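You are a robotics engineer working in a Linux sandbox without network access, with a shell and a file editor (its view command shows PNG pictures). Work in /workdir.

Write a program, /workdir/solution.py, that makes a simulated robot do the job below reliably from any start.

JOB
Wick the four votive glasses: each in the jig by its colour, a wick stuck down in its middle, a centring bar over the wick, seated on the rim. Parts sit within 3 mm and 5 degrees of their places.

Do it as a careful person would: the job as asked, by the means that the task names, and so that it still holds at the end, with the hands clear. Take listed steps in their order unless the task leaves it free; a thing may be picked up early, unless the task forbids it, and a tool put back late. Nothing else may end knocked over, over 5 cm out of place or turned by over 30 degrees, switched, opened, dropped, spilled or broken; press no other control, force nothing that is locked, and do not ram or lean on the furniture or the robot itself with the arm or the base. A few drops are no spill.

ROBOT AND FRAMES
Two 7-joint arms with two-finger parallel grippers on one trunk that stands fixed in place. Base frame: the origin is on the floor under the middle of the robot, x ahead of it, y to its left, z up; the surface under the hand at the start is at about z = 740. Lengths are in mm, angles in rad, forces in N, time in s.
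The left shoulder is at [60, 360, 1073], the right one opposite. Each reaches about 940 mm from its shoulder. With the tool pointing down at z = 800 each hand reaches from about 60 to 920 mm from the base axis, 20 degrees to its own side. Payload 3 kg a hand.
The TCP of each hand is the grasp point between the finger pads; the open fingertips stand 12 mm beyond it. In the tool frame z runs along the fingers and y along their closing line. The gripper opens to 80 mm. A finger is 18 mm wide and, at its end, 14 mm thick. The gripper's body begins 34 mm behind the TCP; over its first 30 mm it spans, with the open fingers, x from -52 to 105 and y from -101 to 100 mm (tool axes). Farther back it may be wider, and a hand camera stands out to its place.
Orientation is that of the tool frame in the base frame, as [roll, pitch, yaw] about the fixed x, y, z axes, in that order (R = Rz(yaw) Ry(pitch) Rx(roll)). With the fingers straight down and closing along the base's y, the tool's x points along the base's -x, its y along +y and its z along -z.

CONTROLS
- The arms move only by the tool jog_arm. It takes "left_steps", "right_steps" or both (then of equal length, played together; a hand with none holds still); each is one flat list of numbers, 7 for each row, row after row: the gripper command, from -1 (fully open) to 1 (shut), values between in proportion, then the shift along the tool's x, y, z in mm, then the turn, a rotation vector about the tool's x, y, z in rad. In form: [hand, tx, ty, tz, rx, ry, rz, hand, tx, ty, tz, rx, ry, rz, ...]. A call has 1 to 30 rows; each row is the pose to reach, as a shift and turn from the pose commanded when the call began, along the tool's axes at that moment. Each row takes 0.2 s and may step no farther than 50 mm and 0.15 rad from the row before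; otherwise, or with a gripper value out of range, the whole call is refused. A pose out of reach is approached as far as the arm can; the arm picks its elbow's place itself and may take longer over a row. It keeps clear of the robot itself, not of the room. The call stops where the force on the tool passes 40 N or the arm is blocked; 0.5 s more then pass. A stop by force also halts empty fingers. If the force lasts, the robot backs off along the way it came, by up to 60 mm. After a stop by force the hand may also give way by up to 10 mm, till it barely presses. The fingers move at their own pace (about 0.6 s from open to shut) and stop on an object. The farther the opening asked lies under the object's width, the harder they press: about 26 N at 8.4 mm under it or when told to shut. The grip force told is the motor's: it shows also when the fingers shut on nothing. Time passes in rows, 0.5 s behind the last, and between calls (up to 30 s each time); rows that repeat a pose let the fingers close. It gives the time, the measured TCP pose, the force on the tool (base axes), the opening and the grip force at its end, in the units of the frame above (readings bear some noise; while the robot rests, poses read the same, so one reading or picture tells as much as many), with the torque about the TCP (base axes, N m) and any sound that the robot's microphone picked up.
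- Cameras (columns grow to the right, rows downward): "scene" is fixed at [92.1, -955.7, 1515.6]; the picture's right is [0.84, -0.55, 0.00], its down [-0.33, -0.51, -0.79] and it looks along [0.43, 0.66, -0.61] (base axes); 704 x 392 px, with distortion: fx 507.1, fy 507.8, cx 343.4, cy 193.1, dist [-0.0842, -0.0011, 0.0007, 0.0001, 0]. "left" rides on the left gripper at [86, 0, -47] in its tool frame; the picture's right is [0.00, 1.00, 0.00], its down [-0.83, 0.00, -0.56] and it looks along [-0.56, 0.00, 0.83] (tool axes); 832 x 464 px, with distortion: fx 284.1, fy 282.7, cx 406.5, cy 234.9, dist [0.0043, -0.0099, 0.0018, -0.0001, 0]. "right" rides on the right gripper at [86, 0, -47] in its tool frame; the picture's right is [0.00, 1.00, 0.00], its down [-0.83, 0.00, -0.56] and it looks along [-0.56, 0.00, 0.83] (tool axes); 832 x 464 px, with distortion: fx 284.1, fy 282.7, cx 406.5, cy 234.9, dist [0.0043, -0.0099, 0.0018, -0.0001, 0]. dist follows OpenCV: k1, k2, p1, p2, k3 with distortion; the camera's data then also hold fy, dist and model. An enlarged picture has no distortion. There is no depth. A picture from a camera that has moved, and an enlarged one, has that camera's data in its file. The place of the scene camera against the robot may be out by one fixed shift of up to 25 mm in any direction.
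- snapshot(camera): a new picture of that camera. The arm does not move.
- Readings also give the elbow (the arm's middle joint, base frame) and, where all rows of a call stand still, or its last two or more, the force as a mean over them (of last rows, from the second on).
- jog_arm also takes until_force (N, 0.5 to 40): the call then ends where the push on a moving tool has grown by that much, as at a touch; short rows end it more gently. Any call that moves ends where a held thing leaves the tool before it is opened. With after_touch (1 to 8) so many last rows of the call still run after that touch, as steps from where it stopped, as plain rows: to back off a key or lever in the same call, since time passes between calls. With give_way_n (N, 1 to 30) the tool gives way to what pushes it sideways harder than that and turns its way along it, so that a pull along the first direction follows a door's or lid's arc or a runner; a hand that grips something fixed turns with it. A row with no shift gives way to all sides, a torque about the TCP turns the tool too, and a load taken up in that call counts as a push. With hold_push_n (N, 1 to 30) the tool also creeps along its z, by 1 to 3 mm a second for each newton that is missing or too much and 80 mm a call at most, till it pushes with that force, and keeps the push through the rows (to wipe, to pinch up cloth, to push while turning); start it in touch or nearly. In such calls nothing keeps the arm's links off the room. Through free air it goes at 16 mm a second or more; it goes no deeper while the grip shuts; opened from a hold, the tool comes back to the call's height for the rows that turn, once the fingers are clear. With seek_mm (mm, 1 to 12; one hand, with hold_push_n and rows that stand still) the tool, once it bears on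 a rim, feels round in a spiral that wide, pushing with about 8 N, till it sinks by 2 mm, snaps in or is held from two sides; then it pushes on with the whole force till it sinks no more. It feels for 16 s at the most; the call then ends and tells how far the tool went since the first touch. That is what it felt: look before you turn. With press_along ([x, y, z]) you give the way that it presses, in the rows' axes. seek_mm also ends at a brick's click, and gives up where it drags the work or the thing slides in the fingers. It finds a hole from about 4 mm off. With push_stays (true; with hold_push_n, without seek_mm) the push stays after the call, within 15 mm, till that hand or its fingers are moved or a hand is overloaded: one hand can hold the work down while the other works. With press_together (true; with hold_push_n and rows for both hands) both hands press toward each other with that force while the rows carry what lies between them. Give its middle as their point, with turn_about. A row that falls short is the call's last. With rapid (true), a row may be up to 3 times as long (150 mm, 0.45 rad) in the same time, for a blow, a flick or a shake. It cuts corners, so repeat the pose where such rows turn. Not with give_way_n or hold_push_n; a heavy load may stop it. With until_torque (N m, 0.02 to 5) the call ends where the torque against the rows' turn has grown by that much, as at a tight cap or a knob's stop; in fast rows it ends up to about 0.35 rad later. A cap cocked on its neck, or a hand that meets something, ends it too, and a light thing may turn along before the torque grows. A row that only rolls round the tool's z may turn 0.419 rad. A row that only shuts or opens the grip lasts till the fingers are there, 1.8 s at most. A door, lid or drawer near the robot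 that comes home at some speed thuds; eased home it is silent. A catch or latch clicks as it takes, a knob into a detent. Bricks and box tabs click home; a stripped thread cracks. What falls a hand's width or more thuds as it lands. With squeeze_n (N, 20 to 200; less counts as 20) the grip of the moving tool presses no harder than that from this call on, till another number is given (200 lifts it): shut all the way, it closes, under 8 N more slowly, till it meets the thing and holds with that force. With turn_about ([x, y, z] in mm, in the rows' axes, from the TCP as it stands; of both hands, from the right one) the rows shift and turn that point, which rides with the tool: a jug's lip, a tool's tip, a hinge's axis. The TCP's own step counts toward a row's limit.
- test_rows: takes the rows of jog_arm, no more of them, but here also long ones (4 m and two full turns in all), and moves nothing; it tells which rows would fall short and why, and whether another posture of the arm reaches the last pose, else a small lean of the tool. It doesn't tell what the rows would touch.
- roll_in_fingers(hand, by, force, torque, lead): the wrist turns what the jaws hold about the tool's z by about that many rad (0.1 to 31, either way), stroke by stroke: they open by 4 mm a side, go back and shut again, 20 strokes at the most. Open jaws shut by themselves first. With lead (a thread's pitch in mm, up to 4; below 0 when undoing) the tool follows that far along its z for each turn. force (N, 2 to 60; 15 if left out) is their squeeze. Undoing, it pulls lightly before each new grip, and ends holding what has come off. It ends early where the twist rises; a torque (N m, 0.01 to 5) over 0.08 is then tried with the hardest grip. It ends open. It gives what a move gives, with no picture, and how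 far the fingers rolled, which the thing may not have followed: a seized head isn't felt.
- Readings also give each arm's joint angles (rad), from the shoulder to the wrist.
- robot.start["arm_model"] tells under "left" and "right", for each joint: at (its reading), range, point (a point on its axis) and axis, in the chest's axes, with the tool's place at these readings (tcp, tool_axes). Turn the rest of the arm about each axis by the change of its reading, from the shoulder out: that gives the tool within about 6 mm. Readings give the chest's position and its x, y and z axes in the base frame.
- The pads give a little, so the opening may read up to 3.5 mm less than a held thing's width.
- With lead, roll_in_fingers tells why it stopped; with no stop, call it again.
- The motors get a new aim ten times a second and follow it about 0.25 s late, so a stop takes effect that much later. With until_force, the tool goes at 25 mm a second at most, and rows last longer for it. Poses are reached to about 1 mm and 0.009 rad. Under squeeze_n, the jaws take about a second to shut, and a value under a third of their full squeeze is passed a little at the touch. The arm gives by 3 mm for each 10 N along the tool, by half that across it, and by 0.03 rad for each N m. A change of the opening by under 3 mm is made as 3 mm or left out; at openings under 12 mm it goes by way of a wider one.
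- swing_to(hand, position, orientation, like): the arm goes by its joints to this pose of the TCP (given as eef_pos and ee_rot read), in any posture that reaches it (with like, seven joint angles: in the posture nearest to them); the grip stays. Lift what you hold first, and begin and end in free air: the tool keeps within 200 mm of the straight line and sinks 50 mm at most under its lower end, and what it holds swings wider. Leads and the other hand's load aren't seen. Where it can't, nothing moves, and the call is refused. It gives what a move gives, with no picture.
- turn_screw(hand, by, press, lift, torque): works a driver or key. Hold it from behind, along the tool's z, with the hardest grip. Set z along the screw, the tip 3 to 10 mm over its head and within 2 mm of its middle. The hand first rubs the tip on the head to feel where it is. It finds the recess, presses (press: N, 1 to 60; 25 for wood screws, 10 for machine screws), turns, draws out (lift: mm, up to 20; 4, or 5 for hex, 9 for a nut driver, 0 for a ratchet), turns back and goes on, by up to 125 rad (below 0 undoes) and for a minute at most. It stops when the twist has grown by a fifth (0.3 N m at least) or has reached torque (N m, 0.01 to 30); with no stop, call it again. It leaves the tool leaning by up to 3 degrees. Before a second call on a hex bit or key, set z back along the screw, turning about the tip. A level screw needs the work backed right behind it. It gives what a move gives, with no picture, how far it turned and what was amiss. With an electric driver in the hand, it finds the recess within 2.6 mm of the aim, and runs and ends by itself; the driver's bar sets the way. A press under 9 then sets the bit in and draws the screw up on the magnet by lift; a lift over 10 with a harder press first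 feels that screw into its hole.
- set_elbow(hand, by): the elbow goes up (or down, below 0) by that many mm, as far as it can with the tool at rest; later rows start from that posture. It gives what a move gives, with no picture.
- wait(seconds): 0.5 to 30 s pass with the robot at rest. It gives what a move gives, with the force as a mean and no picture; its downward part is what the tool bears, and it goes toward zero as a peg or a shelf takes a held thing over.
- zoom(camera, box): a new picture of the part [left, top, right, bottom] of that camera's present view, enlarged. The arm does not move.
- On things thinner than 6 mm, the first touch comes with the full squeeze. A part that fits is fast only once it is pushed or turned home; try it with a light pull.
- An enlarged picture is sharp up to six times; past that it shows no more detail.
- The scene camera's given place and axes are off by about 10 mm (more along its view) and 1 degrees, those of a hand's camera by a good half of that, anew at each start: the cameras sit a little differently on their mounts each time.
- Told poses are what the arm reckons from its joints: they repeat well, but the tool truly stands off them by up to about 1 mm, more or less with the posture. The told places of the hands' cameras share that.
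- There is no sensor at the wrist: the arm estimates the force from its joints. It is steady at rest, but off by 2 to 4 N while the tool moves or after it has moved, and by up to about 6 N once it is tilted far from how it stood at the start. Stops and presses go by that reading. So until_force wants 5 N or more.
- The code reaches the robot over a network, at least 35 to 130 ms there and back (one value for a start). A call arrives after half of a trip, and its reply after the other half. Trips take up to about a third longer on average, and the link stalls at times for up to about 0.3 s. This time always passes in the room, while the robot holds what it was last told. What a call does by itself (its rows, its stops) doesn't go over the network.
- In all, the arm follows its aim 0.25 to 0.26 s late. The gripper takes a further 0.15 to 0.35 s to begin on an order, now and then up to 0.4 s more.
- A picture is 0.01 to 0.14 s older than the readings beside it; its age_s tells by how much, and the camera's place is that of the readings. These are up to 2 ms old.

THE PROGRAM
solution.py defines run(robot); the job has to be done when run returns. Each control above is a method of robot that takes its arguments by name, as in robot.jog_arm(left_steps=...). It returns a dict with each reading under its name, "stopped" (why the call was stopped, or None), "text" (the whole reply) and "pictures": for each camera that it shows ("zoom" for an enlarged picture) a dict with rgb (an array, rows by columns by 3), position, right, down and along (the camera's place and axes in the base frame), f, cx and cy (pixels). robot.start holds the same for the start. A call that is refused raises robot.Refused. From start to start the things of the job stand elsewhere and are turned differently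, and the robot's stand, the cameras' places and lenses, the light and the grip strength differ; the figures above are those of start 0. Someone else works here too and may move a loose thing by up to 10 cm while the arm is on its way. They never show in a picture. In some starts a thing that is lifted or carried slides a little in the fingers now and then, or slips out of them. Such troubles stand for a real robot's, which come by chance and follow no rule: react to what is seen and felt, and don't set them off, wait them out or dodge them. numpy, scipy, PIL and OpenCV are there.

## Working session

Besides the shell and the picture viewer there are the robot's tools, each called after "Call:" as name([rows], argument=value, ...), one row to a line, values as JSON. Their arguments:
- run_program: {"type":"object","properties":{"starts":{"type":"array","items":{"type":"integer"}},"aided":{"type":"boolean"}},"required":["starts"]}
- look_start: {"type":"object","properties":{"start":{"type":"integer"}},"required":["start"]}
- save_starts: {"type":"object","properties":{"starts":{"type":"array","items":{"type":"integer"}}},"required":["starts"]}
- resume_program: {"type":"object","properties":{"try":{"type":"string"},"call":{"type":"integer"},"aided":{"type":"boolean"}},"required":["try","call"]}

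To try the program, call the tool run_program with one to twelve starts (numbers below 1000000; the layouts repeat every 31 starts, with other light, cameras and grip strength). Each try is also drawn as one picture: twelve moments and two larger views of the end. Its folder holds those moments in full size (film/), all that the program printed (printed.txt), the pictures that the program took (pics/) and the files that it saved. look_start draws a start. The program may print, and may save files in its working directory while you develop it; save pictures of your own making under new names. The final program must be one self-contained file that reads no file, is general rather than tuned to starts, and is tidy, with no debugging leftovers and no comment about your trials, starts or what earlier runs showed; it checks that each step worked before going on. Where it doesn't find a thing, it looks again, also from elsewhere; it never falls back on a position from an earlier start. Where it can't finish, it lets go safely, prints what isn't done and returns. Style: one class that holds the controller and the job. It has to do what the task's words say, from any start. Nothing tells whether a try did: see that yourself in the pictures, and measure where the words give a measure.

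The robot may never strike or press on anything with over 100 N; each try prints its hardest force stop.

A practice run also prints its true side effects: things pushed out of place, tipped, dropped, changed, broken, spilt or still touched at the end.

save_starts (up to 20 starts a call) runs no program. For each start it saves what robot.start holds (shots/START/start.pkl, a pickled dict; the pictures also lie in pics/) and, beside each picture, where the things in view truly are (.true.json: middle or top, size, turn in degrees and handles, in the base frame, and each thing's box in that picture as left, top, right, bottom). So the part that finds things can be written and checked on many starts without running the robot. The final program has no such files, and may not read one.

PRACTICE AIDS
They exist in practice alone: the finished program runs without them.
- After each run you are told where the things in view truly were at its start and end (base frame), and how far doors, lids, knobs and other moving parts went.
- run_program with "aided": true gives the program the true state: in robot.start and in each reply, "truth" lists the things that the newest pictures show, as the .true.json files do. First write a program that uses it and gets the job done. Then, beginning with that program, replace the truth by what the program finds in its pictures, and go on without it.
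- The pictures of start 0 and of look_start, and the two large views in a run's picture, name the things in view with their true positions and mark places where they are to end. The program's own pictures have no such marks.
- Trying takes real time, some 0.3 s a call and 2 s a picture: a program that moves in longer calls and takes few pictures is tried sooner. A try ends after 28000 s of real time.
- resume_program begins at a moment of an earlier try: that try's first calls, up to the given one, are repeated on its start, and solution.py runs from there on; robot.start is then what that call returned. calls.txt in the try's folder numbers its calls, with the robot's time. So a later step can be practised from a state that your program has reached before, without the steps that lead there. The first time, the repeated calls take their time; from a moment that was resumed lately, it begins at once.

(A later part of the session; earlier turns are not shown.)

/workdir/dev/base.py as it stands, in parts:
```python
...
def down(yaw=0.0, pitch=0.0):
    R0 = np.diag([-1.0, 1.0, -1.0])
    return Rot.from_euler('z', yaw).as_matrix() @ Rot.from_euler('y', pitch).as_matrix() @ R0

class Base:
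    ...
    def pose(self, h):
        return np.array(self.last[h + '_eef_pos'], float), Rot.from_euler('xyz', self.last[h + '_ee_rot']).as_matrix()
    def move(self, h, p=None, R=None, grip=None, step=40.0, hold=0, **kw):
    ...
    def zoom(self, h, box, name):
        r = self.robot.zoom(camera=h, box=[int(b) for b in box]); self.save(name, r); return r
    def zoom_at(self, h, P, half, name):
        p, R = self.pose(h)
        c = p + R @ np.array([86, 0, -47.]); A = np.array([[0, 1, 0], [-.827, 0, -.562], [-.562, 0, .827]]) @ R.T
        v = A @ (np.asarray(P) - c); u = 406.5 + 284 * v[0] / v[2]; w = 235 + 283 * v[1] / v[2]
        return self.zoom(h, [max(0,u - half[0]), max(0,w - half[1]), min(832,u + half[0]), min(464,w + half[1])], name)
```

Call:
run_program(starts=[0], aided=true)

```text
start 0: the program ran to its end; ended at 11 s after 20 calls; force stops 0; side effects: none; picture: runs/003_start0/film.png
truly, at the start (base frame, mm): green votive glass middle [735.0, 197.0, 771.0], turned 124.0 degrees; votive wick middle [611.0, -497.0, 790.0], turned -85.0 degrees; centring bar middle [513.0, -551.0, 748.0], turned 163.0 degrees; pink votive glass middle [381.0, -34.0, 771.0], turned 179.0 degrees; votive wick middle [665.0, -492.0, 790.0], turned -85.0 degrees; centring bar middle [606.0, -615.0, 748.0], turned 128.0 degrees; blue votive glass middle [500.0, 80.0, 771.0], turned 16.0 degrees; votive wick middle [719.0, -488.0, 790.0], turned -85.0 degrees; centring bar middle [782.0, -607.0, 748.0], turned -122.0 degrees; yellow votive glass middle [757.0, 45.0, 771.0], turned 43.0 degrees; votive wick middle [772.0, -483.0, 790.0], turned -85.0 degrees; centring bar middle [782.0, -680.0, 748.0], turned -159.0 degrees
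truly, at the end (base frame, mm): green votive glass middle [735.0, 197.0, 771.0], turned 124.0 degrees; votive wick middle [611.0, -497.0, 790.0], turned -85.0 degrees; centring bar middle [513.0, -551.0, 748.0], turned 163.0 degrees; pink votive glass middle [381.0, -34.0, 771.0], turned 179.0 degrees; votive wick middle [665.0, -492.0, 790.0], turned -85.0 degrees; centring bar middle [606.0, -615.0, 748.0], turned 128.0 degrees; blue votive glass middle [500.0, 80.0, 771.0], turned 16.0 degrees; votive wick middle [719.0, -488.0, 790.0], turned -85.0 degrees; centring bar middle [782.0, -607.0, 748.0], turned -122.0 degrees; yellow votive glass middle [757.0, 45.0, 771.0], turned 43.0 degrees; votive wick middle [772.0, -483.0, 790.0], turned -85.0 degrees; centring bar middle [782.0, -680.0, 748.0], turned -159.0 degrees; release board middle [691.0, -490.0, 742.0], turned -85.0 degrees; leaflet middle [927.0, -328.0, 873.0], turned -92.0 degrees
nd cy of its own
{'position': array([  92.1, -955.7, 1515.6]), 'right': array([ 0.8385, -0.545 ,  0.    ]), 'down': array([-0.3347, -0.5149, -0.7892]), 'along': array([ 0.4301,  0.6617, -0.6142]), 'f': 916.8, 'cx': 52.1, 'cy': 229.3, 'age_s': 0.108, 'rgb': (390, 704, 3)}
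right t 1.8 to [ 640. -260.  980.] err [-0.2  0.1  0.3] [-0.0003  0.002  -0.0038] F [-0.8, -0.9, 1.6] w 80.1 0.2 None []
time_s: 1.8
left_eef_pos: [550.9, 186.7, 1058.6]
left_ee_rot: [-3.141, 0.0, 3.142]
left_contact_force: [-0.4, -0.2, 0.4]
left_ft_torque: [-0.06, -0.03, 0.07]
left_gripper_width: 80.1
left_gripper_force: 0.0
left_joint angles: [0.246, -0.068, 0.091, 2.183, 0.007, 1.026, 0.333]
left_elbow: [117.2, 338.1, 1393.9]
right_eef_pos: [639.8, -259.9, 980.3]
right_ee_rot: [3.142, 0.548, 3.138]
right_contact_force: [-0.8, -0.9, 1.6]
right_ft_torque: [0.24, 0.07, 0.12]
right_gripper_width: 80.1
right_gripper_force: 0.2
right_joint angles: [0.161, 0.113, -0.044, 2.384, -0.534, 0.115, 0.635]
right_elbow: [177.1, -345.0, 1378.1]
right joints allow a turn about the tool's z of: [2.793, -4.712]
chest position: [0.1, -0.2, 1073.1]
chest axes: [[1.0, 0.0, -0.0001], [0.0, 1.0, 0.0002], [0.0001, -0.0002, 1.0]]
dict_keys(['stopped', 'text', 'time_s', 'left_eef_pos', 'left_ee_rot', 'left_contact_force', 'left_ft_torque', 'left_gripper_width', 'left_gripper_force', 'left_joint angles', 'left_elbow', 'right_eef_pos', 'right_ee_rot', 'right_contact_force', 'right_ft_torque', 'right_gripper_width', 'right_gripper_force', 'right_joint angles', 'right_elbow', "right joints allow a turn about the tool's z of", 'chest position', 'chest axes', 'truth', 'pictures'])
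taken
right t 3.9 to [ 570. -497.  850.] err [ 1.3 -0.5 -0.7] [0.0016 0.     0.0056] F [0.1, 0.9, 1.6] w 80.1 0.0 None []
{'position': array([ 484.8, -499.2,  896.7]), 'right': array([-1.9e-03,  1.0e+00,  1.0e-04]), 'down': array([0.8269, 0.0015, 0.5623]), 'along': array([ 0.5623,  0.0011, -0.8269]), 'f': 653.4, 'cx': 417.1, 'cy': 50.5, 'age_s': 0.04, 'rgb': (461, 832, 3)}
right t 5.3 to [ 513. -551.  850.] err [-0.7  0.5 -0.4] [ 0.0004 -0.005  -0.0016] F [-0.8, 1.5, 1.6] w 80.1 0.2 None []
right t 6.8 to [ 530. -551.  900.] err [ 0.1 -0.5  1.1] [-0.004   0.003  -0.0014] F [-2.1, 0.8, -1.0] w 80.1 0.0 None []
right t 9.1 to [ 560. -245.  930.] err [ 0.9  0.1 -0.5] [ 0.0015  0.003  -0.0009] F [-1.0, -1.7, 0.2] w 80.1 0.0 None []
left t 11.1 to [480.  80. 870.] err [-0.6  1.  -0.1] [0.0016 0.     0.0004] F [-1.0, -0.7, -0.4] w 80.1 0.1 None []
```

```bash
cd /workdir; ls -R runs/003_start0 | head -70; head -c 1500 runs/003_start0/printed.txt; cat runs/003_start0/calls.txt | cut -c1-200; python3 -c "
import pickle
print(pickle.load(open('runs/003_start0/jig0.pkl','rb'))['truth'])"
```

```text
runs/003_start0:
bar0.pkl
bar1.pkl
bar2.pkl
calls.txt
film
film.png
gl0.pkl
gl1.pkl
jig0.pkl
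jig1.pkl
leaf0.pkl
leaf1.pkl
leaf_scene.pkl
pics
printed.txt
solution.py
wick0.pkl
wick1.pkl
wick2.pkl
wick3.pkl

runs/003_start0/film:
00_0s.png
01_0s.png
02_5s.png
03_5s.png
04_5s.png
05_5s.png
06_11s.png
07_11s.png
08_11s.png
09_11s.png
10_11s.png
11_11s.png

runs/003_start0/pics:
000_left.json
000_left.png
000_right.json
000_right.png
000_scene.json
000_scene.png
001_zoom.json
001_zoom.png
003_right.json
003_right.png
004_zoom.json
004_zoom.png
006_right.json
006_right.png
007_zoom.json
007_zoom.png
008_zoom.json
008_zoom.png
009_zoom.json
009_zoom.png
012_right.json
012_right.png
013_zoom.json
013_zoom.png
015_zoom.json
015_zoom.png
017_right.json
017_right.png
018_zoom.json
018_zoom.png
021_left.json
021_left.png
022_zoom.json
1.81 times; it has an f, cx and cy of its own
{'position': array([  92.1, -955.7, 1515.6]), 'right': array([ 0.8385, -0.545 ,  0.    ]), 'down': array([-0.3347, -0.5149, -0.7892]), 'along': array([ 0.4301,  0.6617, -0.6142]), 'f': 916.8, 'cx': 52.1, 'cy': 229.3, 'age_s': 0.108, 'rgb': (390, 704, 3)}
right t 1.8 to [ 640. -260.  980.] err [-0.2  0.1  0.3] [-0.0003  0.002  -0.0038] F [-0.8, -0.9, 1.6] w 80.1 0.2 None []
time_s: 1.8
left_eef_pos: [550.9, 186.7, 1058.6]
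left_ee_rot: [-3.141, 0.0, 3.142]
left_contact_force: [-0.4, -0.2, 0.4]
left_ft_torque: [-0.06, -0.03, 0.07]
left_gripper_width: 80.1
left_gripper_force: 0.0
left_joint angles: [0.246, -0.068, 0.091, 2.183, 0.007, 1.026, 0.333]
left_elbow: [117.2, 338.1, 1393.9]
right_eef_pos: [639.8, -259.9, 980.3]
right_ee_rot: [3.142, 0.548, 3.138]
right_contact_force: [-0.8, -0.9, 1.6]
right_ft_torque: [0.24, 0.07, 0.12]
right_gripper_width: 80.1
right_gripper_force: 0.2
right_joint angles: [0.161, 0.113, -0.044, 2.384, -0.534, 0.115, 0.635]
right_elbow: [177.1, -345.0, 1378.1]
right joints allow a turn about the tool's z of: [2.793, -4.712]
chest position: [0.1, -0.2, 1073.1]
chest axes: [[1.0, 0.0, -0.0001], [0.0, 1.0, 0.0002], [0.0001, -0.0002, 1.0]]
dict_keys(['stopped', 'text', 'time_s', 'left_eef_pos', 'left_ee_rot', 'left_contact_force', 'left_ft_torque', 'left_gripper_width', 'left_gripper_force', 'left_joint angles', 'left_elbow', 'right_eef_pos', 'right_ee_rot', 'right_contact_force', 'right_ft_torque', 'right_grippe1 0.1 s zoom
2 1.8 s jog_arm
3 1.8 s snapshot
4 1.9 s zoom
5 3.9 s jog_arm
6 4.0 s snapshot
7 4.1 s zoom
8 4.2 s zoom
9 4.3 s zoom
10 5.3 s jog_arm
11 5.3 s snapshot
12 5.4 s zoom
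13 6.8 s jog_arm
14 6.9 s zoom
15 9.1 s jog_arm
16 9.2 s snapshot
17 9.3 s zoom
18 11.1 s jog_arm
19 11.1 s snapshot
20 11.2 s zoom
[{'name': 'green votive glass', 'centre': [735.0, 197.0, 771.0], 'size': [54.0, 54.0, 62.0], 'yaw': 124.0, 'tilt': 0, 'foot_top_z': [740.0, 802.0]}, {'name': 'votive wick', 'centre': [611.0, -497.0, 790.0], 'size': [20.0, 20.0, 92.0], 'yaw': -85.0, 'tilt': 0, 'foot_top_z': [744.0, 836.0]}, {'name': 'centring bar', 'centre': [513.0, -551.0, 748.0], 'size': [72.0, 18.0, 16.0], 'yaw': 163.0, 'tilt': 0, 'foot_top_z': [740.0, 756.0]}, {'name': 'pink votive glass', 'centre': [381.0, -34.0, 771.0], 'size': [54.0, 54.0, 62.0], 'yaw': 179.0, 'tilt': 0, 'foot_top_z': [740.0, 802.0]}, {'name': 'votive wick', 'centre': [665.0, -492.0, 790.0], 'size': [20.0, 20.0, 92.0], 'yaw': -85.0, 'tilt': 0, 'foot_top_z': [744.0, 836.0]}, {'name': 'centring bar', 'centre': [606.0, -615.0, 748.0], 'size': [72.0, 18.0, 16.0], 'yaw': 128.0, 'tilt': 0, 'foot_top_z': [740.0, 756.0]}, {'name': 'blue votive glass', 'centre': [500.0, 80.0, 771.0], 'size': [54.0, 54.0, 62.0], 'yaw': 16.0, 'tilt': 0, 'foot_top_z': [740.0, 802.0]}, {'name': 'votive wick', 'centre': [719.0, -488.0, 790.0], 'size': [20.0, 20.0, 92.0], 'yaw': -85.0, 'tilt': 0, 'foot_top_z': [744.0, 836.0]}, {'name': 'centring bar', 'centre': [782.0, -607.0, 748.0], 'size': [72.0, 18.0, 16.0], 'yaw': -122.0, 'tilt': 0, 'foot_top_z': [740.0, 756.0]}, {'name': 'yellow votive glass', 'centre': [757.0, 45.0, 771.0], 'size': [54.0, 54.0, 62.0], 'yaw': 43.0, 'tilt': 0, 'foot_top_z': [740.0, 802.0]}, {'name': 'votive wick', 'centre': [772.0, -483.0, 790.0], 'size': [20.0, 20.0, 92.0], 'yaw': -85.0, 'tilt': 0, 'foot_top_z': [744.0, 836.0]}, {'name': 'centring bar', 'centre': [782.0, -680.0, 748.0], 'size': [72.0, 18.0, 16.0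], 'yaw': -159.0, 'tilt': 0, 'foot_top_z': [740.0, 756.0]}, {'name': 'release board', 'centre': [691.0, -490.0, 742.0], 'size': [70.0, 220.0, 4.0], 'yaw': -85.0, 'tilt': 0, 'foot_top_z': [740.0, 744.0]}, {'name': 'leaflet', 'centre': [927.0, -328.0, 873.0], 'size': [420.0, 193.0, 265.0], 'yaw': -92.0, 'tilt': 0, 'foot_top_z': [740.0, 1005.0]}]
```

View /workdir/runs/003_start0/film.png

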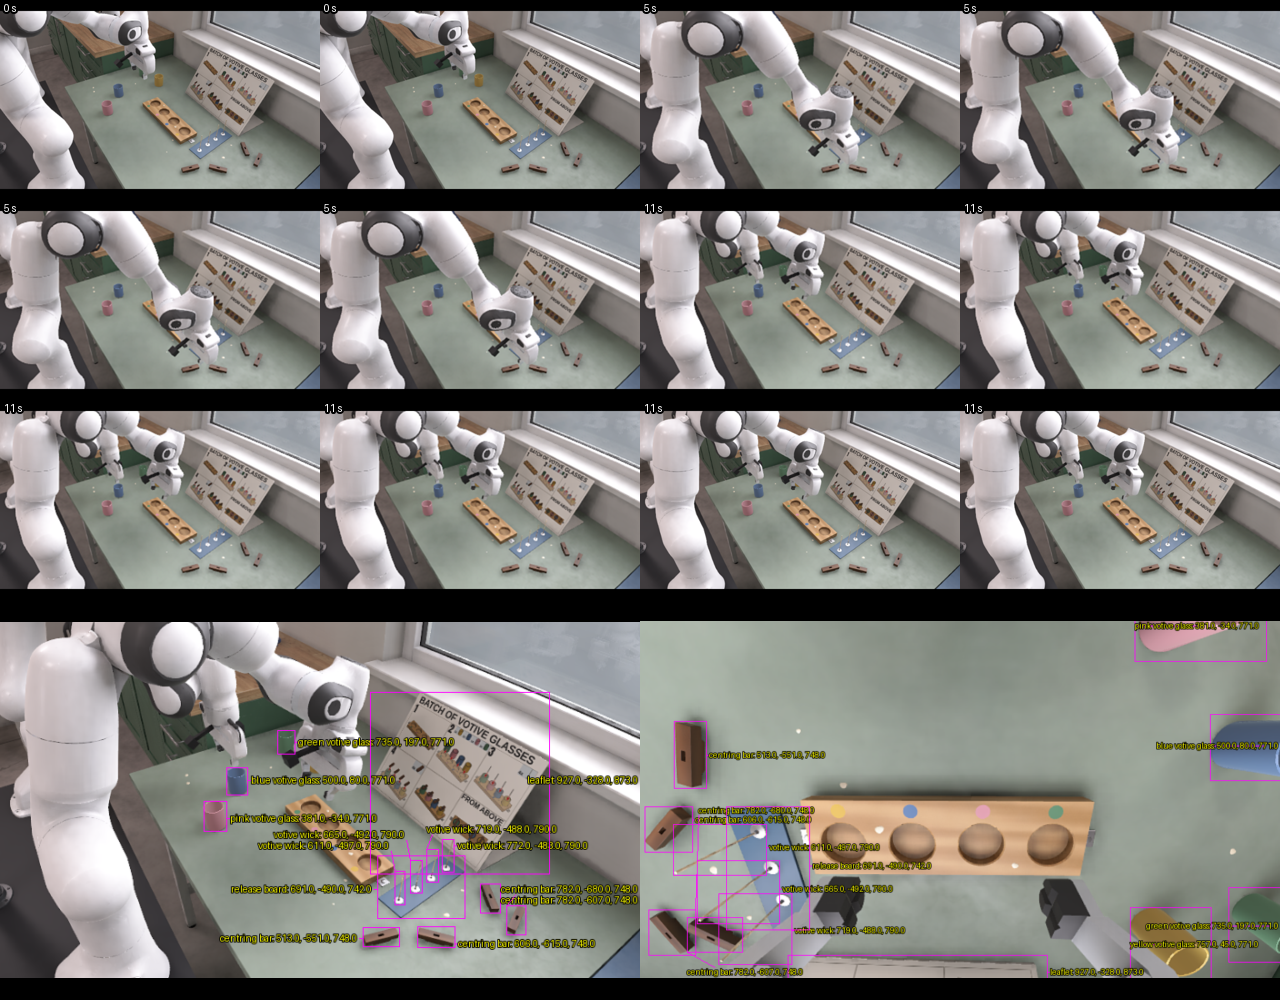

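```bash
cd /workdir; cat > dev/tile.py <<'E'
import sys,cv2,numpy as np
out=sys.argv[1]; cols=int(sys.argv[2]); W=int(sys.argv[3]); fs=sys.argv[4:]
ims=[]
for f in fs:
    im=cv2.imread(f); H=int(W*464/832)
    im=cv2.resize(im,(W,H),interpolation=cv2.INTER_AREA); cv2.putText(im,f.split('/')[-1][:-4],(3,14),0,0.45,(0,0,255),1); ims.append(im)
while len(ims)%cols: ims.append(np.zeros_like(ims[0]))
cv2.imwrite(out,np.vstack([np.hstack(ims[i:i+cols]) for i in range(0,len(ims),cols)]),[cv2.IMWRITE_JPEG_QUALITY,92])
E
P=runs/003_start0/pics; python3 -c "
import cv2
im=cv2.imread('$P/004_zoom.png'); cv2.imwrite('dev/leaf.png',cv2.resize(im[::-1,::-1],None,fx=1.6,fy=1.6,interpolation=cv2.INTER_CUBIC))"
python3 dev/tile.py dev/t.jpg 2 832 $P/006_right.png $P/007_zoom.png $P/008_zoom.png $P/009_zoom.png $P/013_zoom.png $P/015_zoom.png $P/018_zoom.png $P/022_zoom.png
```

```text
(no output)
```

View /workdir/dev/leaf.png

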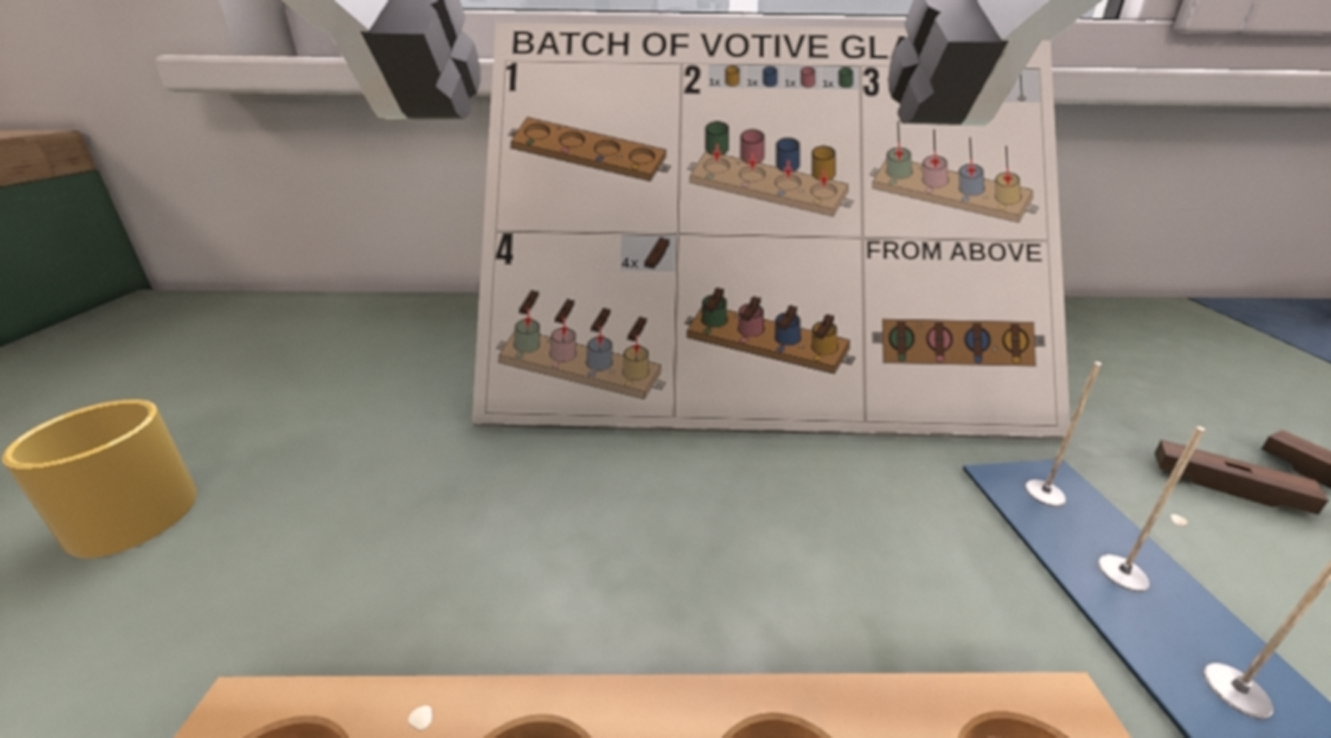

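View /workdir/dev/t.jpg

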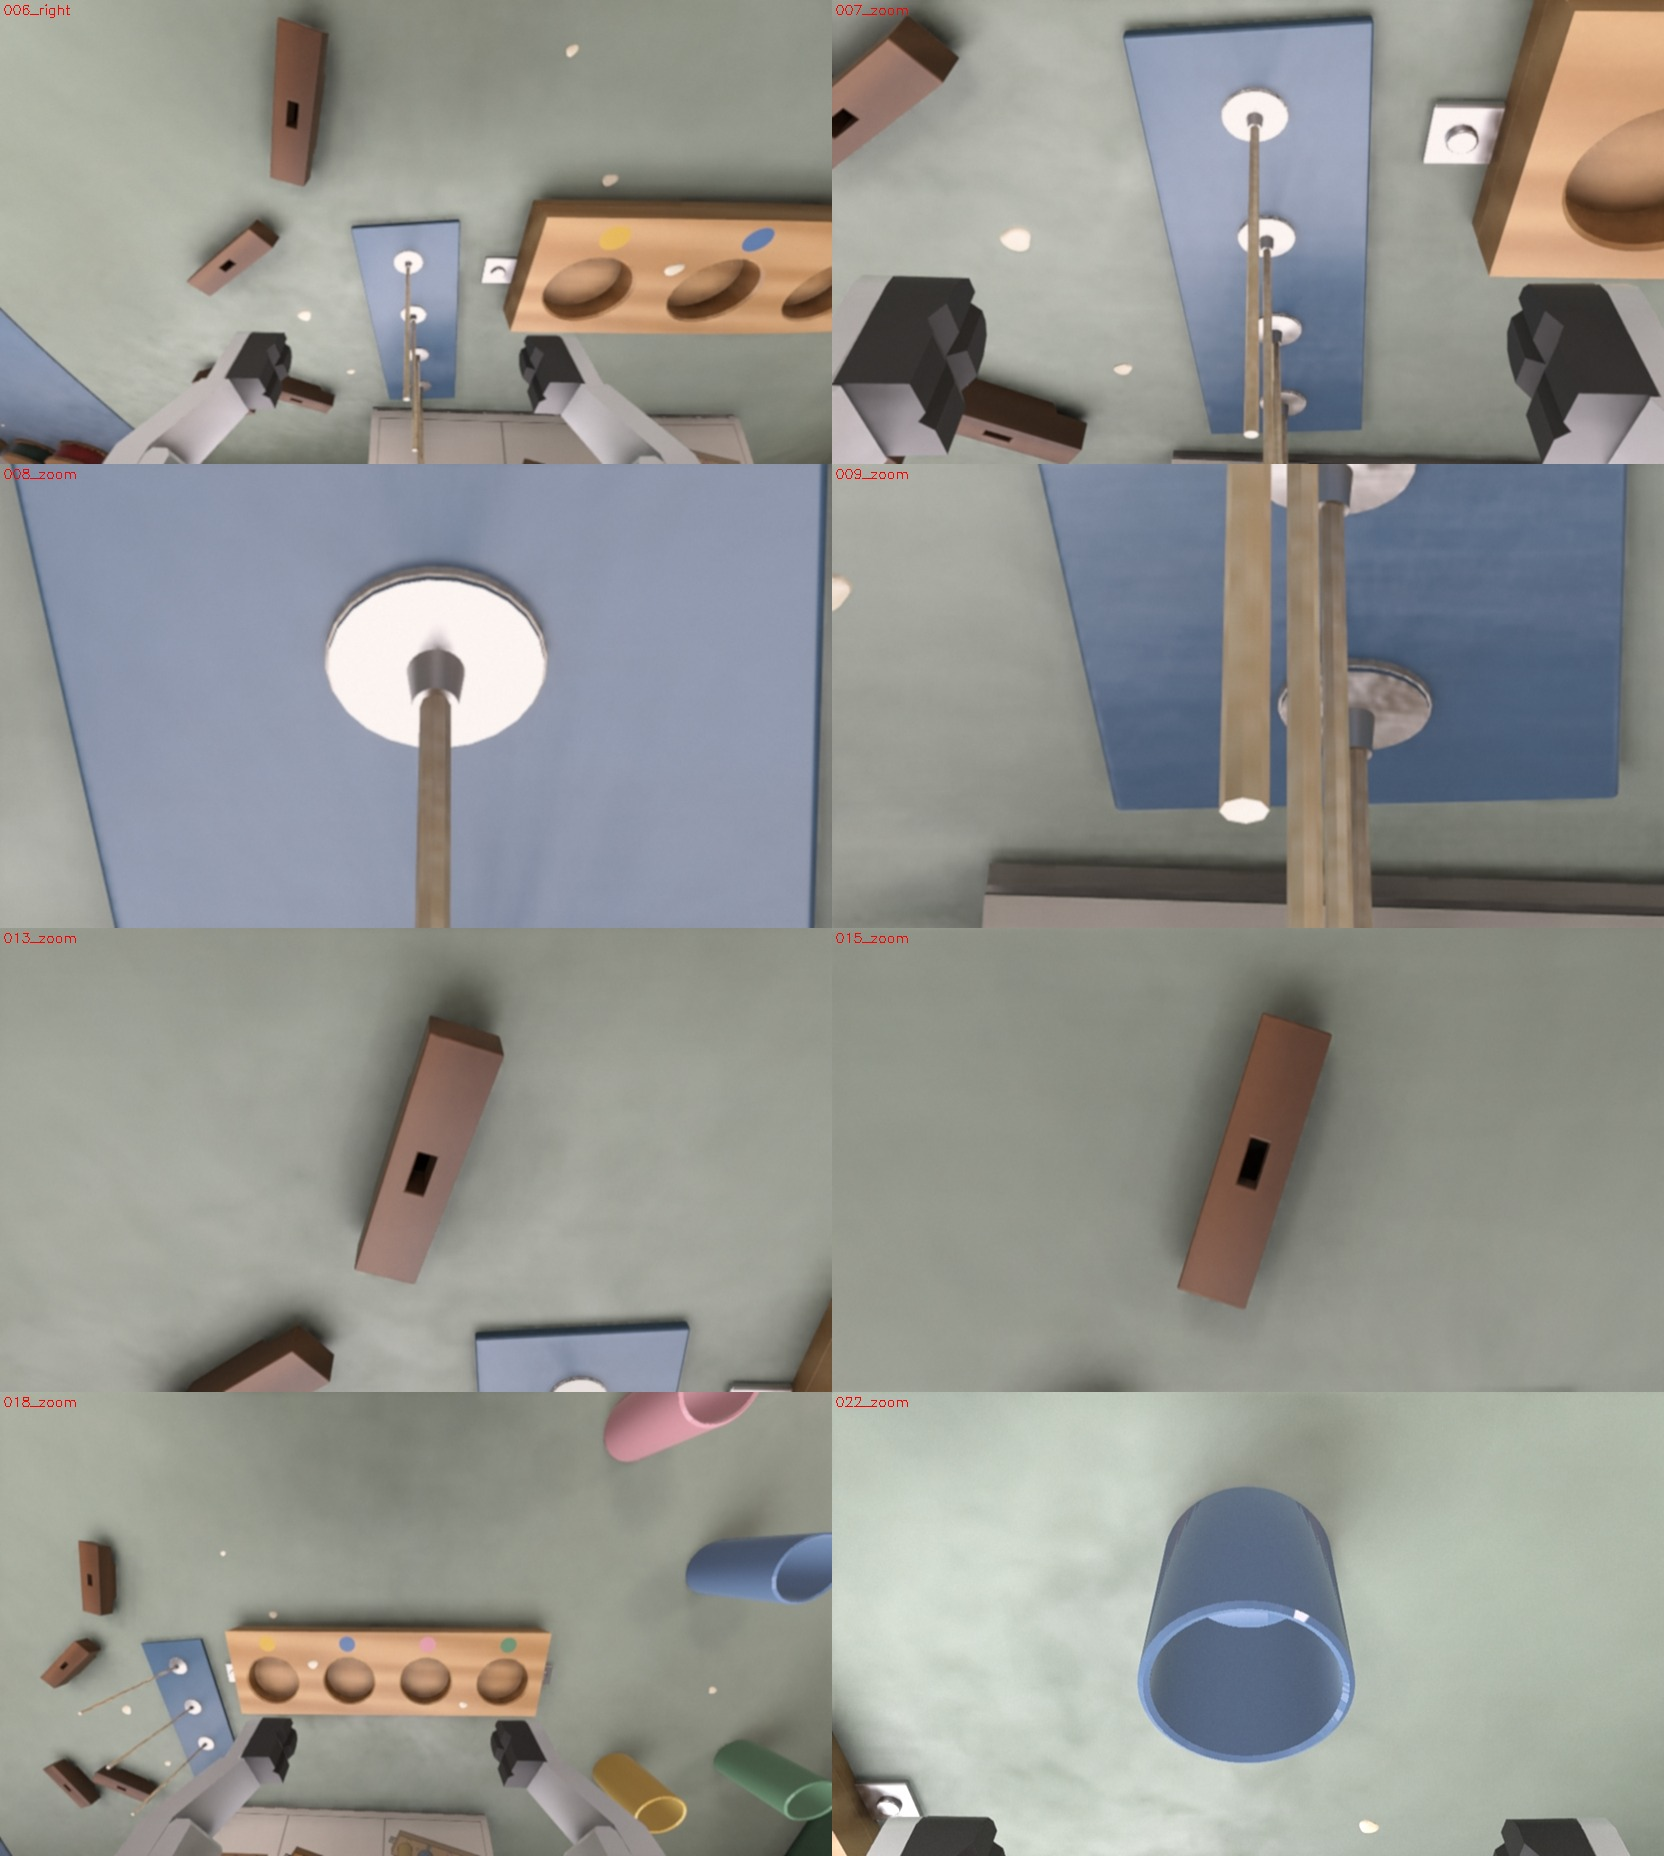

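```bash
cd /workdir; cat dev/base.py > solution.py; cat >> solution.py <<'E'
def run(robot):
    b = Base(robot)
    y=np.radians(163-180)
    b.move('right', [513, -551, 880], down(y))
    b.move('right', [513, -551, 775], down(y))
    b.zoom('right', [216, 180, 596, 400], 'pre')
    b.move('right', [513, -551, 745], down(y), step=3, until_force=6)
    p,R=b.pose('right')
    b.move('right', [513, -551, 754], down(y))
    b.move('right', grip=1, hold=3)
    b.zoom('right', [216, 200, 596, 464], 'held0')
    b.move('right', [513, -551, 900], down(y))
    b.move('right', [480, -80, 1080], down(0))
    Rl = Rot.from_euler('z', -np.pi/2).as_matrix() @ down(0, -1.0)
    b.move('left', [480, 150, 1100], Rl)
    b.move('left', [480, 60, 1120], Rl)
    b.zoom('left', [0,0,832,464], 'side')
    b.zoom_at('left', [480, -80, 1076], [70, 40], 'side1')
    b.move('right', [480, -80, 1080], Rot.from_euler('x', 1.3).as_matrix() @down(0))
    b.zoom_at('left', [480, -80, 1076], [70, 40], 'under')
    b.move('right', [480, -80, 1080], Rot.from_euler('x', 0.7).as_matrix() @down(0.5))
    b.zoom_at('left', [480, -80, 1076], [70, 40], 'under2')
    b.move('right', [480, -160, 1030], down(0))
    b.zoom('left', [0,0,832,464], 'side2')
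    b.move('right', [480, -160, 1030], down(np.pi/2))
    b.zoom('left', [0,0,832,464], 'front')
    b.move('right', [480, -80, 1080], down(np.pi/2))
    b.zoom_at('left', [480, -80, 1086], [70, 40], 'front1')
    b.move('right', [513, -551, 900], down(y))
    b.move('right', [513, -551, 754], down(y))
    b.move('right', grip=-1, hold=3)
    b.move('right', [513, -551, 900], down(y))
    b.move('right', [480, -160, 1030], down(np.pi/2))
    b.zoom('left', [0,0,832,464], 'front2')
    b.move('right', [480, -80, 1080], down(0.6))
    b.zoom_at('left', [480, -80, 1086], [70, 40], 'pad')
    b.move('right', [480, -80, 1080], down(np.pi/2), grip=1, hold=3)
    b.zoom_at('left', [480, -80, 1086], [70, 40], 'shut')
    b.move('right', [480, -80, 1080], Rot.from_euler('x', 1.5).as_matrix() @down(0))
    b.zoom_at('left', [480, -80, 1080], [70, 40], 'shutend')
    b.zoom('right', [300, 300, 520, 440], 'shutself')
E
```

```text
(no output)
```

Call:
run_program(starts=[0], aided=true)

```text
start 0: the program ran to its end; ended at 50 s after 36 calls; force stops 0; side effects: none; picture: runs/004_start0/film.png
truly, at the start (base frame, mm): green votive glass middle [735.0, 197.0, 771.0], turned 124.0 degrees; votive wick middle [611.0, -497.0, 790.0], turned -85.0 degrees; centring bar middle [513.0, -551.0, 748.0], turned 163.0 degrees; pink votive glass middle [381.0, -34.0, 771.0], turned 179.0 degrees; votive wick middle [665.0, -492.0, 790.0], turned -85.0 degrees; centring bar middle [606.0, -615.0, 748.0], turned 128.0 degrees; blue votive glass middle [500.0, 80.0, 771.0], turned 16.0 degrees; votive wick middle [719.0, -488.0, 790.0], turned -85.0 degrees; centring bar middle [782.0, -607.0, 748.0], turned -122.0 degrees; yellow votive glass middle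 [757.0, 45.0, 771.0], turned 43.0 degrees; votive wick middle [772.0, -483.0, 790.0], turned -85.0 degrees; centring bar middle [782.0, -680.0, 748.0], turned -159.0 degrees
truly, at the end (base frame, mm): green votive glass middle [735.0, 197.0, 771.0], turned 124.0 degrees; votive wick middle [611.0, -497.0, 790.0], turned -85.0 degrees; centring bar middle [513.0, -550.0, 748.0], turned 163.0 degrees; pink votive glass middle [381.0, -34.0, 771.0], turned 179.0 degrees; votive wick middle [665.0, -492.0, 790.0], turned -85.0 degrees; centring bar middle [606.0, -615.0, 748.0], turned 128.0 degrees; blue votive glass middle [500.0, 80.0, 771.0], turned 16.0 degrees; votive wick middle [719.0, -488.0, 790.0], turned -85.0 degrees; centring bar middle [782.0, -607.0, 748.0], turned -122.0 degrees; yellow votive glass middle [757.0, 45.0, 771.0], turned 43.0 degrees; votive wick middle [772.0, -483.0, 790.0], turned -85.0 degrees; centring bar middle [782.0, -680.0, 748.0], turned -159.0 degrees
1] F [-0.5, -0.2, 1.9] w 80.1 0.0 stopped in row 10 (right hand): the force on the tool changed by as much as was asked; the commanded pose now lies on the row's line, as far along as the tool got []
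right t 7.3 to [ 513. -551.  754.] err [ 0.1  0.3 -0.2] [-0.0009  0.0024  0.0001] F [-0.6, -0.9, 0.4] w 80.1 0.1 None []
right t 9.2 to [ 513.1 -550.7  753.8] err [0.2 0.2 0. ] [ 0.0063 -0.004  -0.    ] F [-1.2, -0.4, 0.4] w 17.7 26.0 None []
right t 10.7 to [ 513. -551.  900.] err [-0.4  0.4  0.1] [-0.004  -0.0009  0.0021] F [-0.3, -0.4, -1.3] w 17.7 26.6 None []
right t 13.9 to [ 480.  -80. 1080.] err [ 1.4 -0.2 -0.4] [-0.0036 -0.002  -0.0066] F [-0.5, -1.1, -0.1] w 17.7 26.1 None []
left t 17.1 to [ 480.  150. 1100.] err [-0.1  0.8  0.3] [ 0.003  -0.003  -0.0021] F [-0.7, -2.2, -0.6] w 80.1 0.0 None []
left t 18.3 to [ 480.   60. 1120.] err [ 0.  -0.4  0.2] [-0.002   0.0003 -0.0003] F [-3.5, -1.5, -0.5] w 80.1 0.1 None []
right t 21.1 to [ 480.  -80. 1080.] err [0.1 0.5 0.7] [0.0036 0.     0.0036] F [0.9, -1.2, -0.7] w 17.7 26.0 None []
right t 23.0 to [ 480.  -80. 1080.] err [ 0.8 -0.1  0.3] [-0.0026 -0.0011  0.0029] F [0.4, -1.1, -0.8] w 17.7 25.3 None []
right t 25.1 to [ 480. -160. 1030.] err [-0.4 -0.7 -1. ] [-0.0006  0.002   0.0004] F [-0.3, 1.2, 0.6] w 17.7 25.7 None []
right t 28.3 to [ 480. -160. 1030.] err [-0.6  0.5  0.1] [ 0.003   0.0006 -0.0032] F [-0.6, -0.5, -0.9] w 17.7 26.1 None []
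right t 29.6 to [ 480.  -80. 1080.] err [-0.1  0.6 -0.3] [ 0.002  -0.0016  0.0018] F [-1.5, -1.0, -0.7] w 17.7 26.2 None []
right t 33.2 to [ 513. -551.  900.] err [-0.2 -1.4  1.8] [-0.0048  0.0035  0.0021] F [0.1, -0.2, 0.0] w 17.7 26.2 None []
right t 34.7 to [ 513. -551.  754.] err [-0.1  0.8 -0.4] [ 0.0009 -0.0024 -0.0059] F [-0.4, 1.2, 1.2] w 17.7 26.1 None []
right t 36.9 to [ 512.9 -550.2  753.6] err [-0.1  0.1  0. ] [0. 0. 0.] F [-0.6, 1.2, 1.8] w 79.8 0.1 None []
right t 38.2 to [ 513. -551.  900.] err [ 0.2 -0.4  0.6] [ 0.0034 -0.001   0.0021] F [0.5, -0.3, -1.0] w 79.8 0.0 None []
right t 41.6 to [ 480. -160. 1030.] err [-0.2  1.2 -0.9] [-0.003   0.0056  0.0018] F [0.6, -1.2, -0.4] w 79.8 0.0 None []
right t 43.7 to [ 480.  -80. 1080.] err [-0.2 -1.6 -0.7] [-0.0029 -0.0056 -0.0044] F [0.0, -1.2, -0.7] w 79.8 0.3 None []
right t 46.4 to [ 480.  -80. 1080.] err [0.1 0.3 0.2] [0.007  0.0056 0.0068] F [0.2, -1.0, 0.3] w 0.0 20.2 None []
right t 50.2 to [ 480.  -80. 1080.] err [-0.7  0.  -0.3] [-0.0064 -0.004  -0.0036] F [0.7, 0.2, -0.5] w 0.0 20.5 None []
```

```bash
cd /workdir; head -4 runs/004_start0/printed.txt | cut -c1-150; python3 dev/tile.py dev/t.jpg 3 660 $(ls runs/004_start0/pics/*zoom.png | tail -n +2 | grep -v xxx | awk 'NR!=2')
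```

```text
right t 2.6 to [ 513. -551.  880.] err [ 0.  -0.3  0.7] [-0.001  -0.0018  0.0001] F [-1.0, 0.1, 1.1] w 80.1 0.2 None []
right t 3.7 to [ 513. -551.  775.] err [0.2 0.5 0. ] [-0.0004  0.0043  0.0001] F [-0.8, -1.0, 0.6] w 80.1 0.0 None []
right t 6.5 to [ 513. -551.  745.] err [-0.6  0.   7.4] [0.0002 0.002  0.0001] F [-0.5, -0.2, 1.9] w 80.1 0.0 stopped in row 10 (right hand): the forc
right t 7.3 to [ 513. -551.  754.] err [ 0.1  0.3 -0.2] [-0.0009  0.0024  0.0001] F [-0.6, -0.9, 0.4] w 80.1 0.1 None []
```

View /workdir/dev/t.jpg

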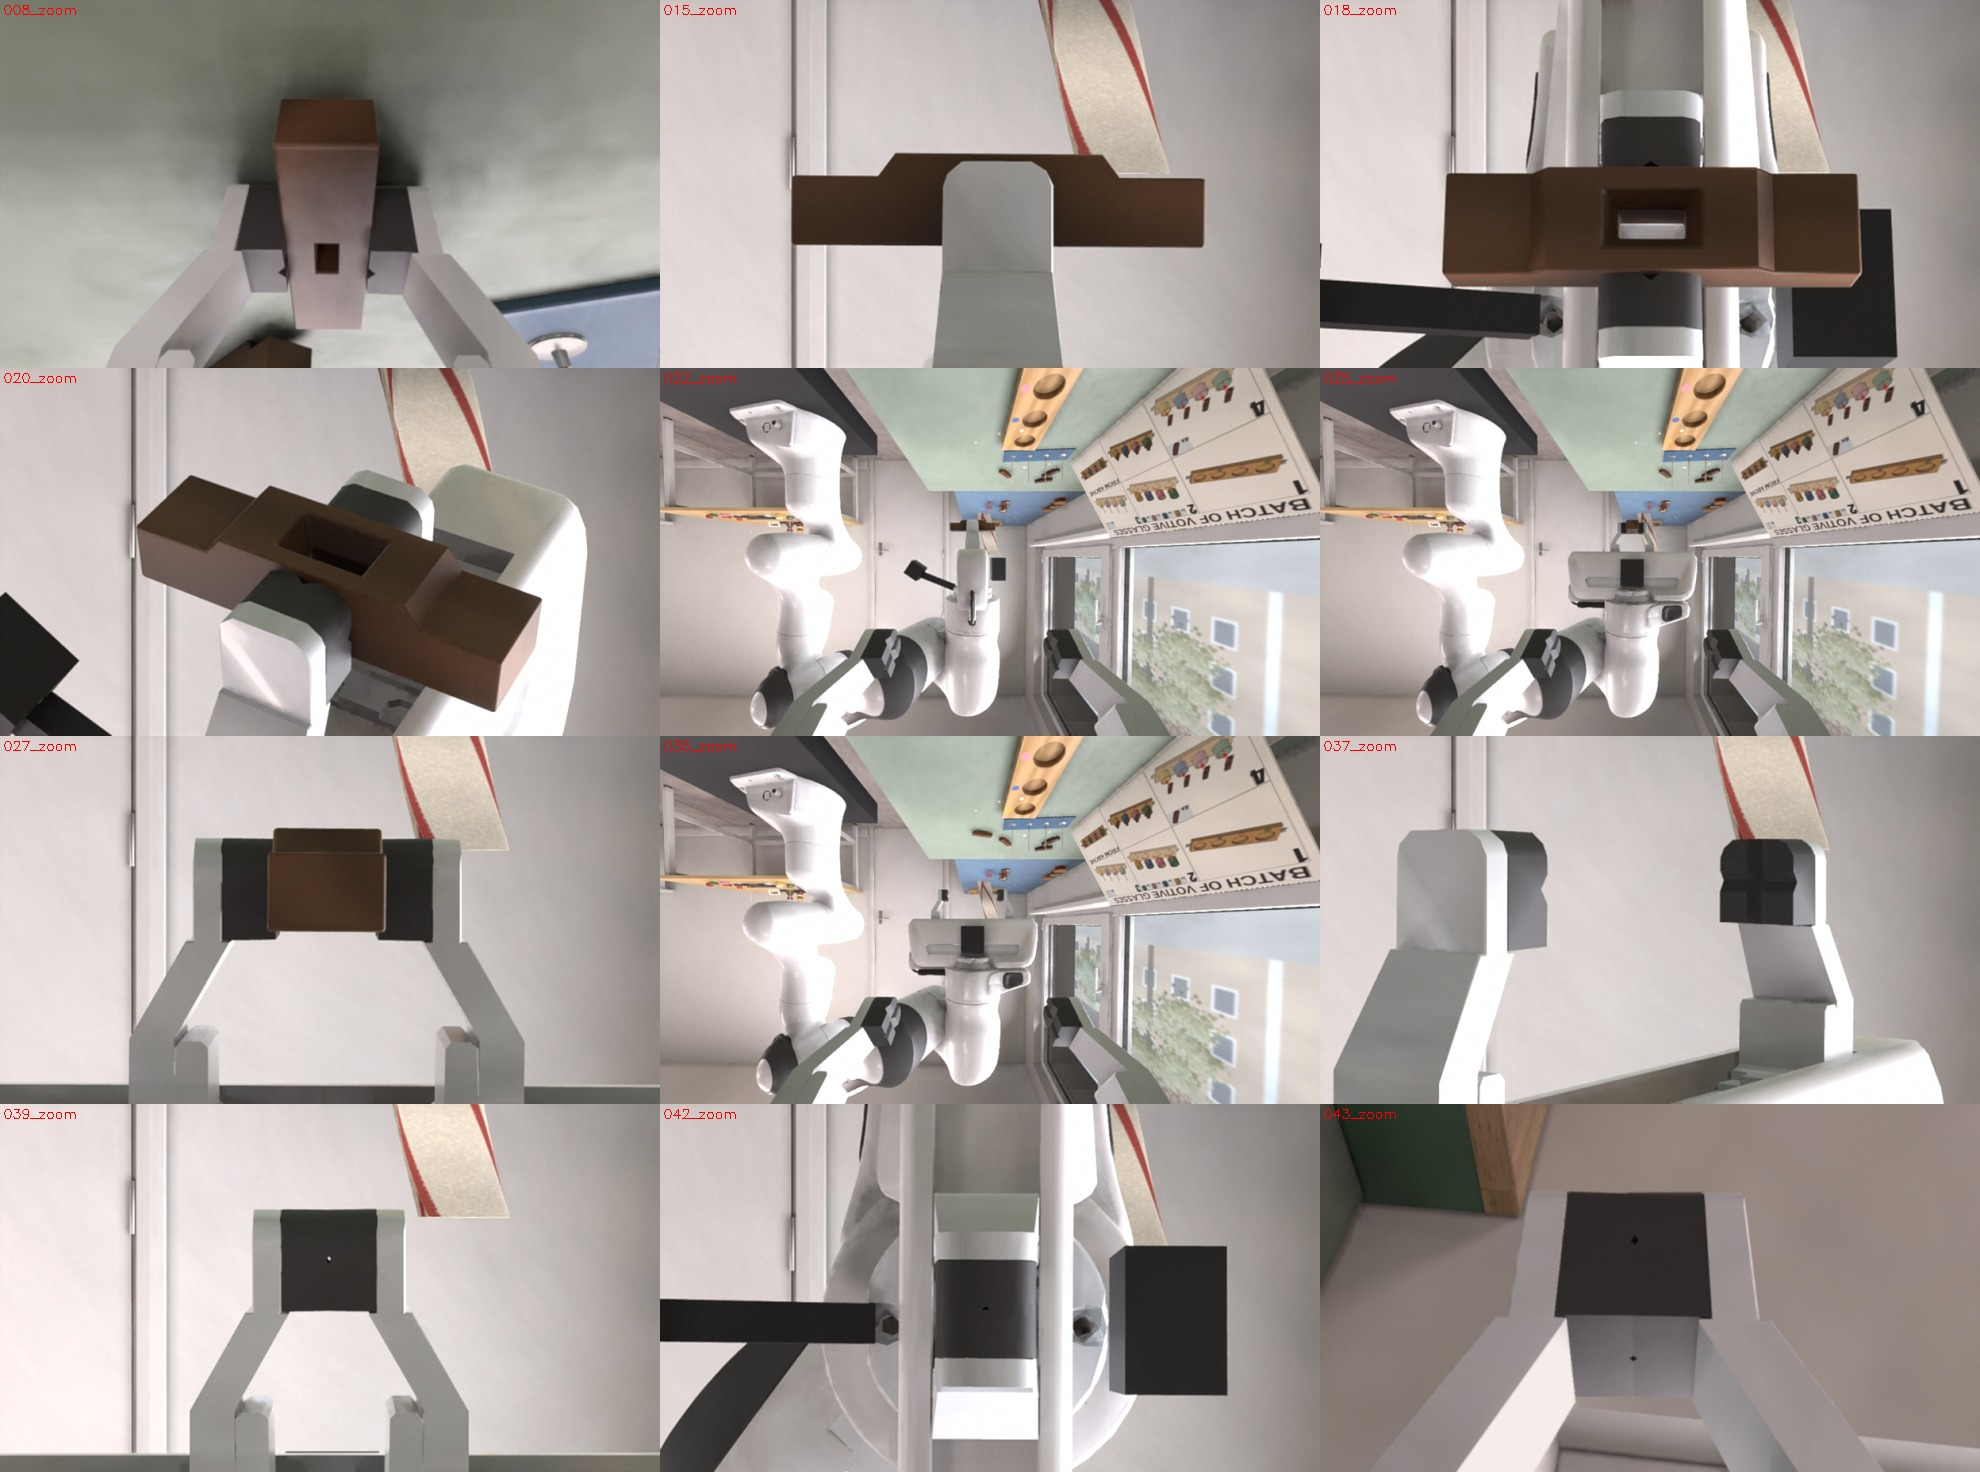

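```bash
cd /workdir; python3 -c "
import pickle,numpy as np
from scipy.spatial.transform import Rotation as Rot
np.set_printoptions(precision=4,suppress=True,linewidth=200)
for s in range(0,6):
    d=pickle.load(open(f'shots/{s}/start.pkl','rb'))
    for h in ['left','right']:
        p=d['pictures'][h]; R=Rot.from_euler('xyz',d[h+'_ee_rot']).as_matrix()
        print(s,h,(R.T@(p['position']-d[h+'_eef_pos'])).round(1),R.T@p['along'],R.T@p['right'],p['f'],p['fy'],p['cx'],p['cy'],p['dist'][:2])
for n in 'leaf0 wick0 wick1 bar0 bar1 bar2 jig0 jig1'.split():
    d=pickle.load(open(f'runs/003_start0/{n}.pkl','rb')); p=list(d['pictures'].values())[0]
    print(n,list(d.keys()),p['position'],p['f'],p['cx'],p['cy'],p['rgb'].shape)
"
```

```text
0 left [ 86.4  -1.1 -47.5] [-0.5621 -0.001   0.8271] [-0.0019  1.     -0.0001] 284.1 282.7 406.5 234.9 [ 0.0043 -0.0099]
0 right [ 86.   -1.6 -47.9] [-0.5624 -0.0005  0.8269] [-0.0015  1.     -0.0004] 284.1 282.7 406.5 234.9 [ 0.0043 -0.0099]
1 left [ 86.4   1.3 -47.3] [-0.563   0.0001  0.8264] [-0.0011  1.     -0.0009] 284.1 282.7 406.5 234.9 [ 0.0043 -0.0099]
1 right [ 87.    0.9 -47.5] [-0.5631  0.0007  0.8264] [-0.0001  1.     -0.0009] 284.1 282.7 406.5 234.9 [ 0.0043 -0.0099]
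2 left [ 86.5  -0.2 -47.3] [-0.5627  0.0012  0.8267] [ 0.0014  1.     -0.0006] 284.1 282.7 406.5 234.9 [ 0.0043 -0.0099]
2 right [ 86.7  -0.6 -47.6] [-0.5625  0.0002  0.8268] [0.0011 1.     0.0005] 284.1 282.7 406.5 234.9 [ 0.0043 -0.0099]
3 left [ 84.6   0.5 -47.2] [-0.5627 -0.0012  0.8266] [-0.0001  1.      0.0015] 284.1 282.7 406.5 234.9 [ 0.0043 -0.0099]
3 right [ 84.7   1.  -47.6] [-0.5626 -0.0007  0.8267] [-0.0017  1.     -0.0003] 284.1 282.7 406.5 234.9 [ 0.0043 -0.0099]
4 left [ 84.6   0.1 -47.3] [-0.5635  0.0017  0.8262] [ 0.0026  1.     -0.0002] 284.1 282.7 406.5 234.9 [ 0.0043 -0.0099]
4 right [ 84.6   0.3 -47.9] [-0.5617  0.0002  0.8274] [0.0015 1.     0.0007] 284.1 282.7 406.5 234.9 [ 0.0043 -0.0099]
5 left [ 86.6   0.5 -47.2] [-0.5642 -0.0002  0.8257] [0.     1.     0.0003] 284.1 282.7 406.5 234.9 [ 0.0043 -0.0099]
5 right [ 87.    0.2 -47.9] [-0.5634 -0.0003  0.8262] [-0.0003  1.      0.0002] 284.1 282.7 406.5 234.9 [ 0.0043 -0.0099]
leaf0 ['stopped', 'text', 'taken', 'truth', 'pictures'] [ 541.8 -261.3  976.5] 284.1 406.5 234.9 (464, 832, 3)
wick0 ['stopped', 'text', 'taken', 'truth', 'pictures'] [ 484.9 -499.3  896.8] 284.1 406.5 234.9 (464, 832, 3)
wick1 ['stopped', 'text', '2.30 times; it has an f, cx and cy of its own', 'truth', 'pictures'] [ 484.8 -499.2  896.7] 653.4 417.1 50.5 (461, 832, 3)
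bar0 ['stopped', 'text', 'taken', 'truth', 'pictures'] [ 425.9 -552.2  896.8] 284.1 406.5 234.9 (464, 832, 3)
bar1 ['stopped', 'text', '2.29 times; it has an f, cx and cy of its own', 'truth', 'pictures'] [ 426.1 -552.3  897.2] 650.8 419.3 274.3 (461, 832, 3)
bar2 ['stopped', 'text', '3.28 times; it has an f, cx and cy of its own', 'truth', 'pictures'] [ 478.3 -552.   984.1] 931.2 414.2 177.8 (461, 832, 3)
jig0 ['stopped', 'text', 'taken', 'truth', 'pictures'] [ 493.1 -245.9 1000.9] 284.1 406.5 234.9 (464, 832, 3)
jig1 ['stopped', 'text', '0.85 times; it has an f, cx and cy of its own', 'truth', 'pictures'] [ 493.1 -246.  1000.9] 242.3 394.8 240.1 (461, 832, 3)
```

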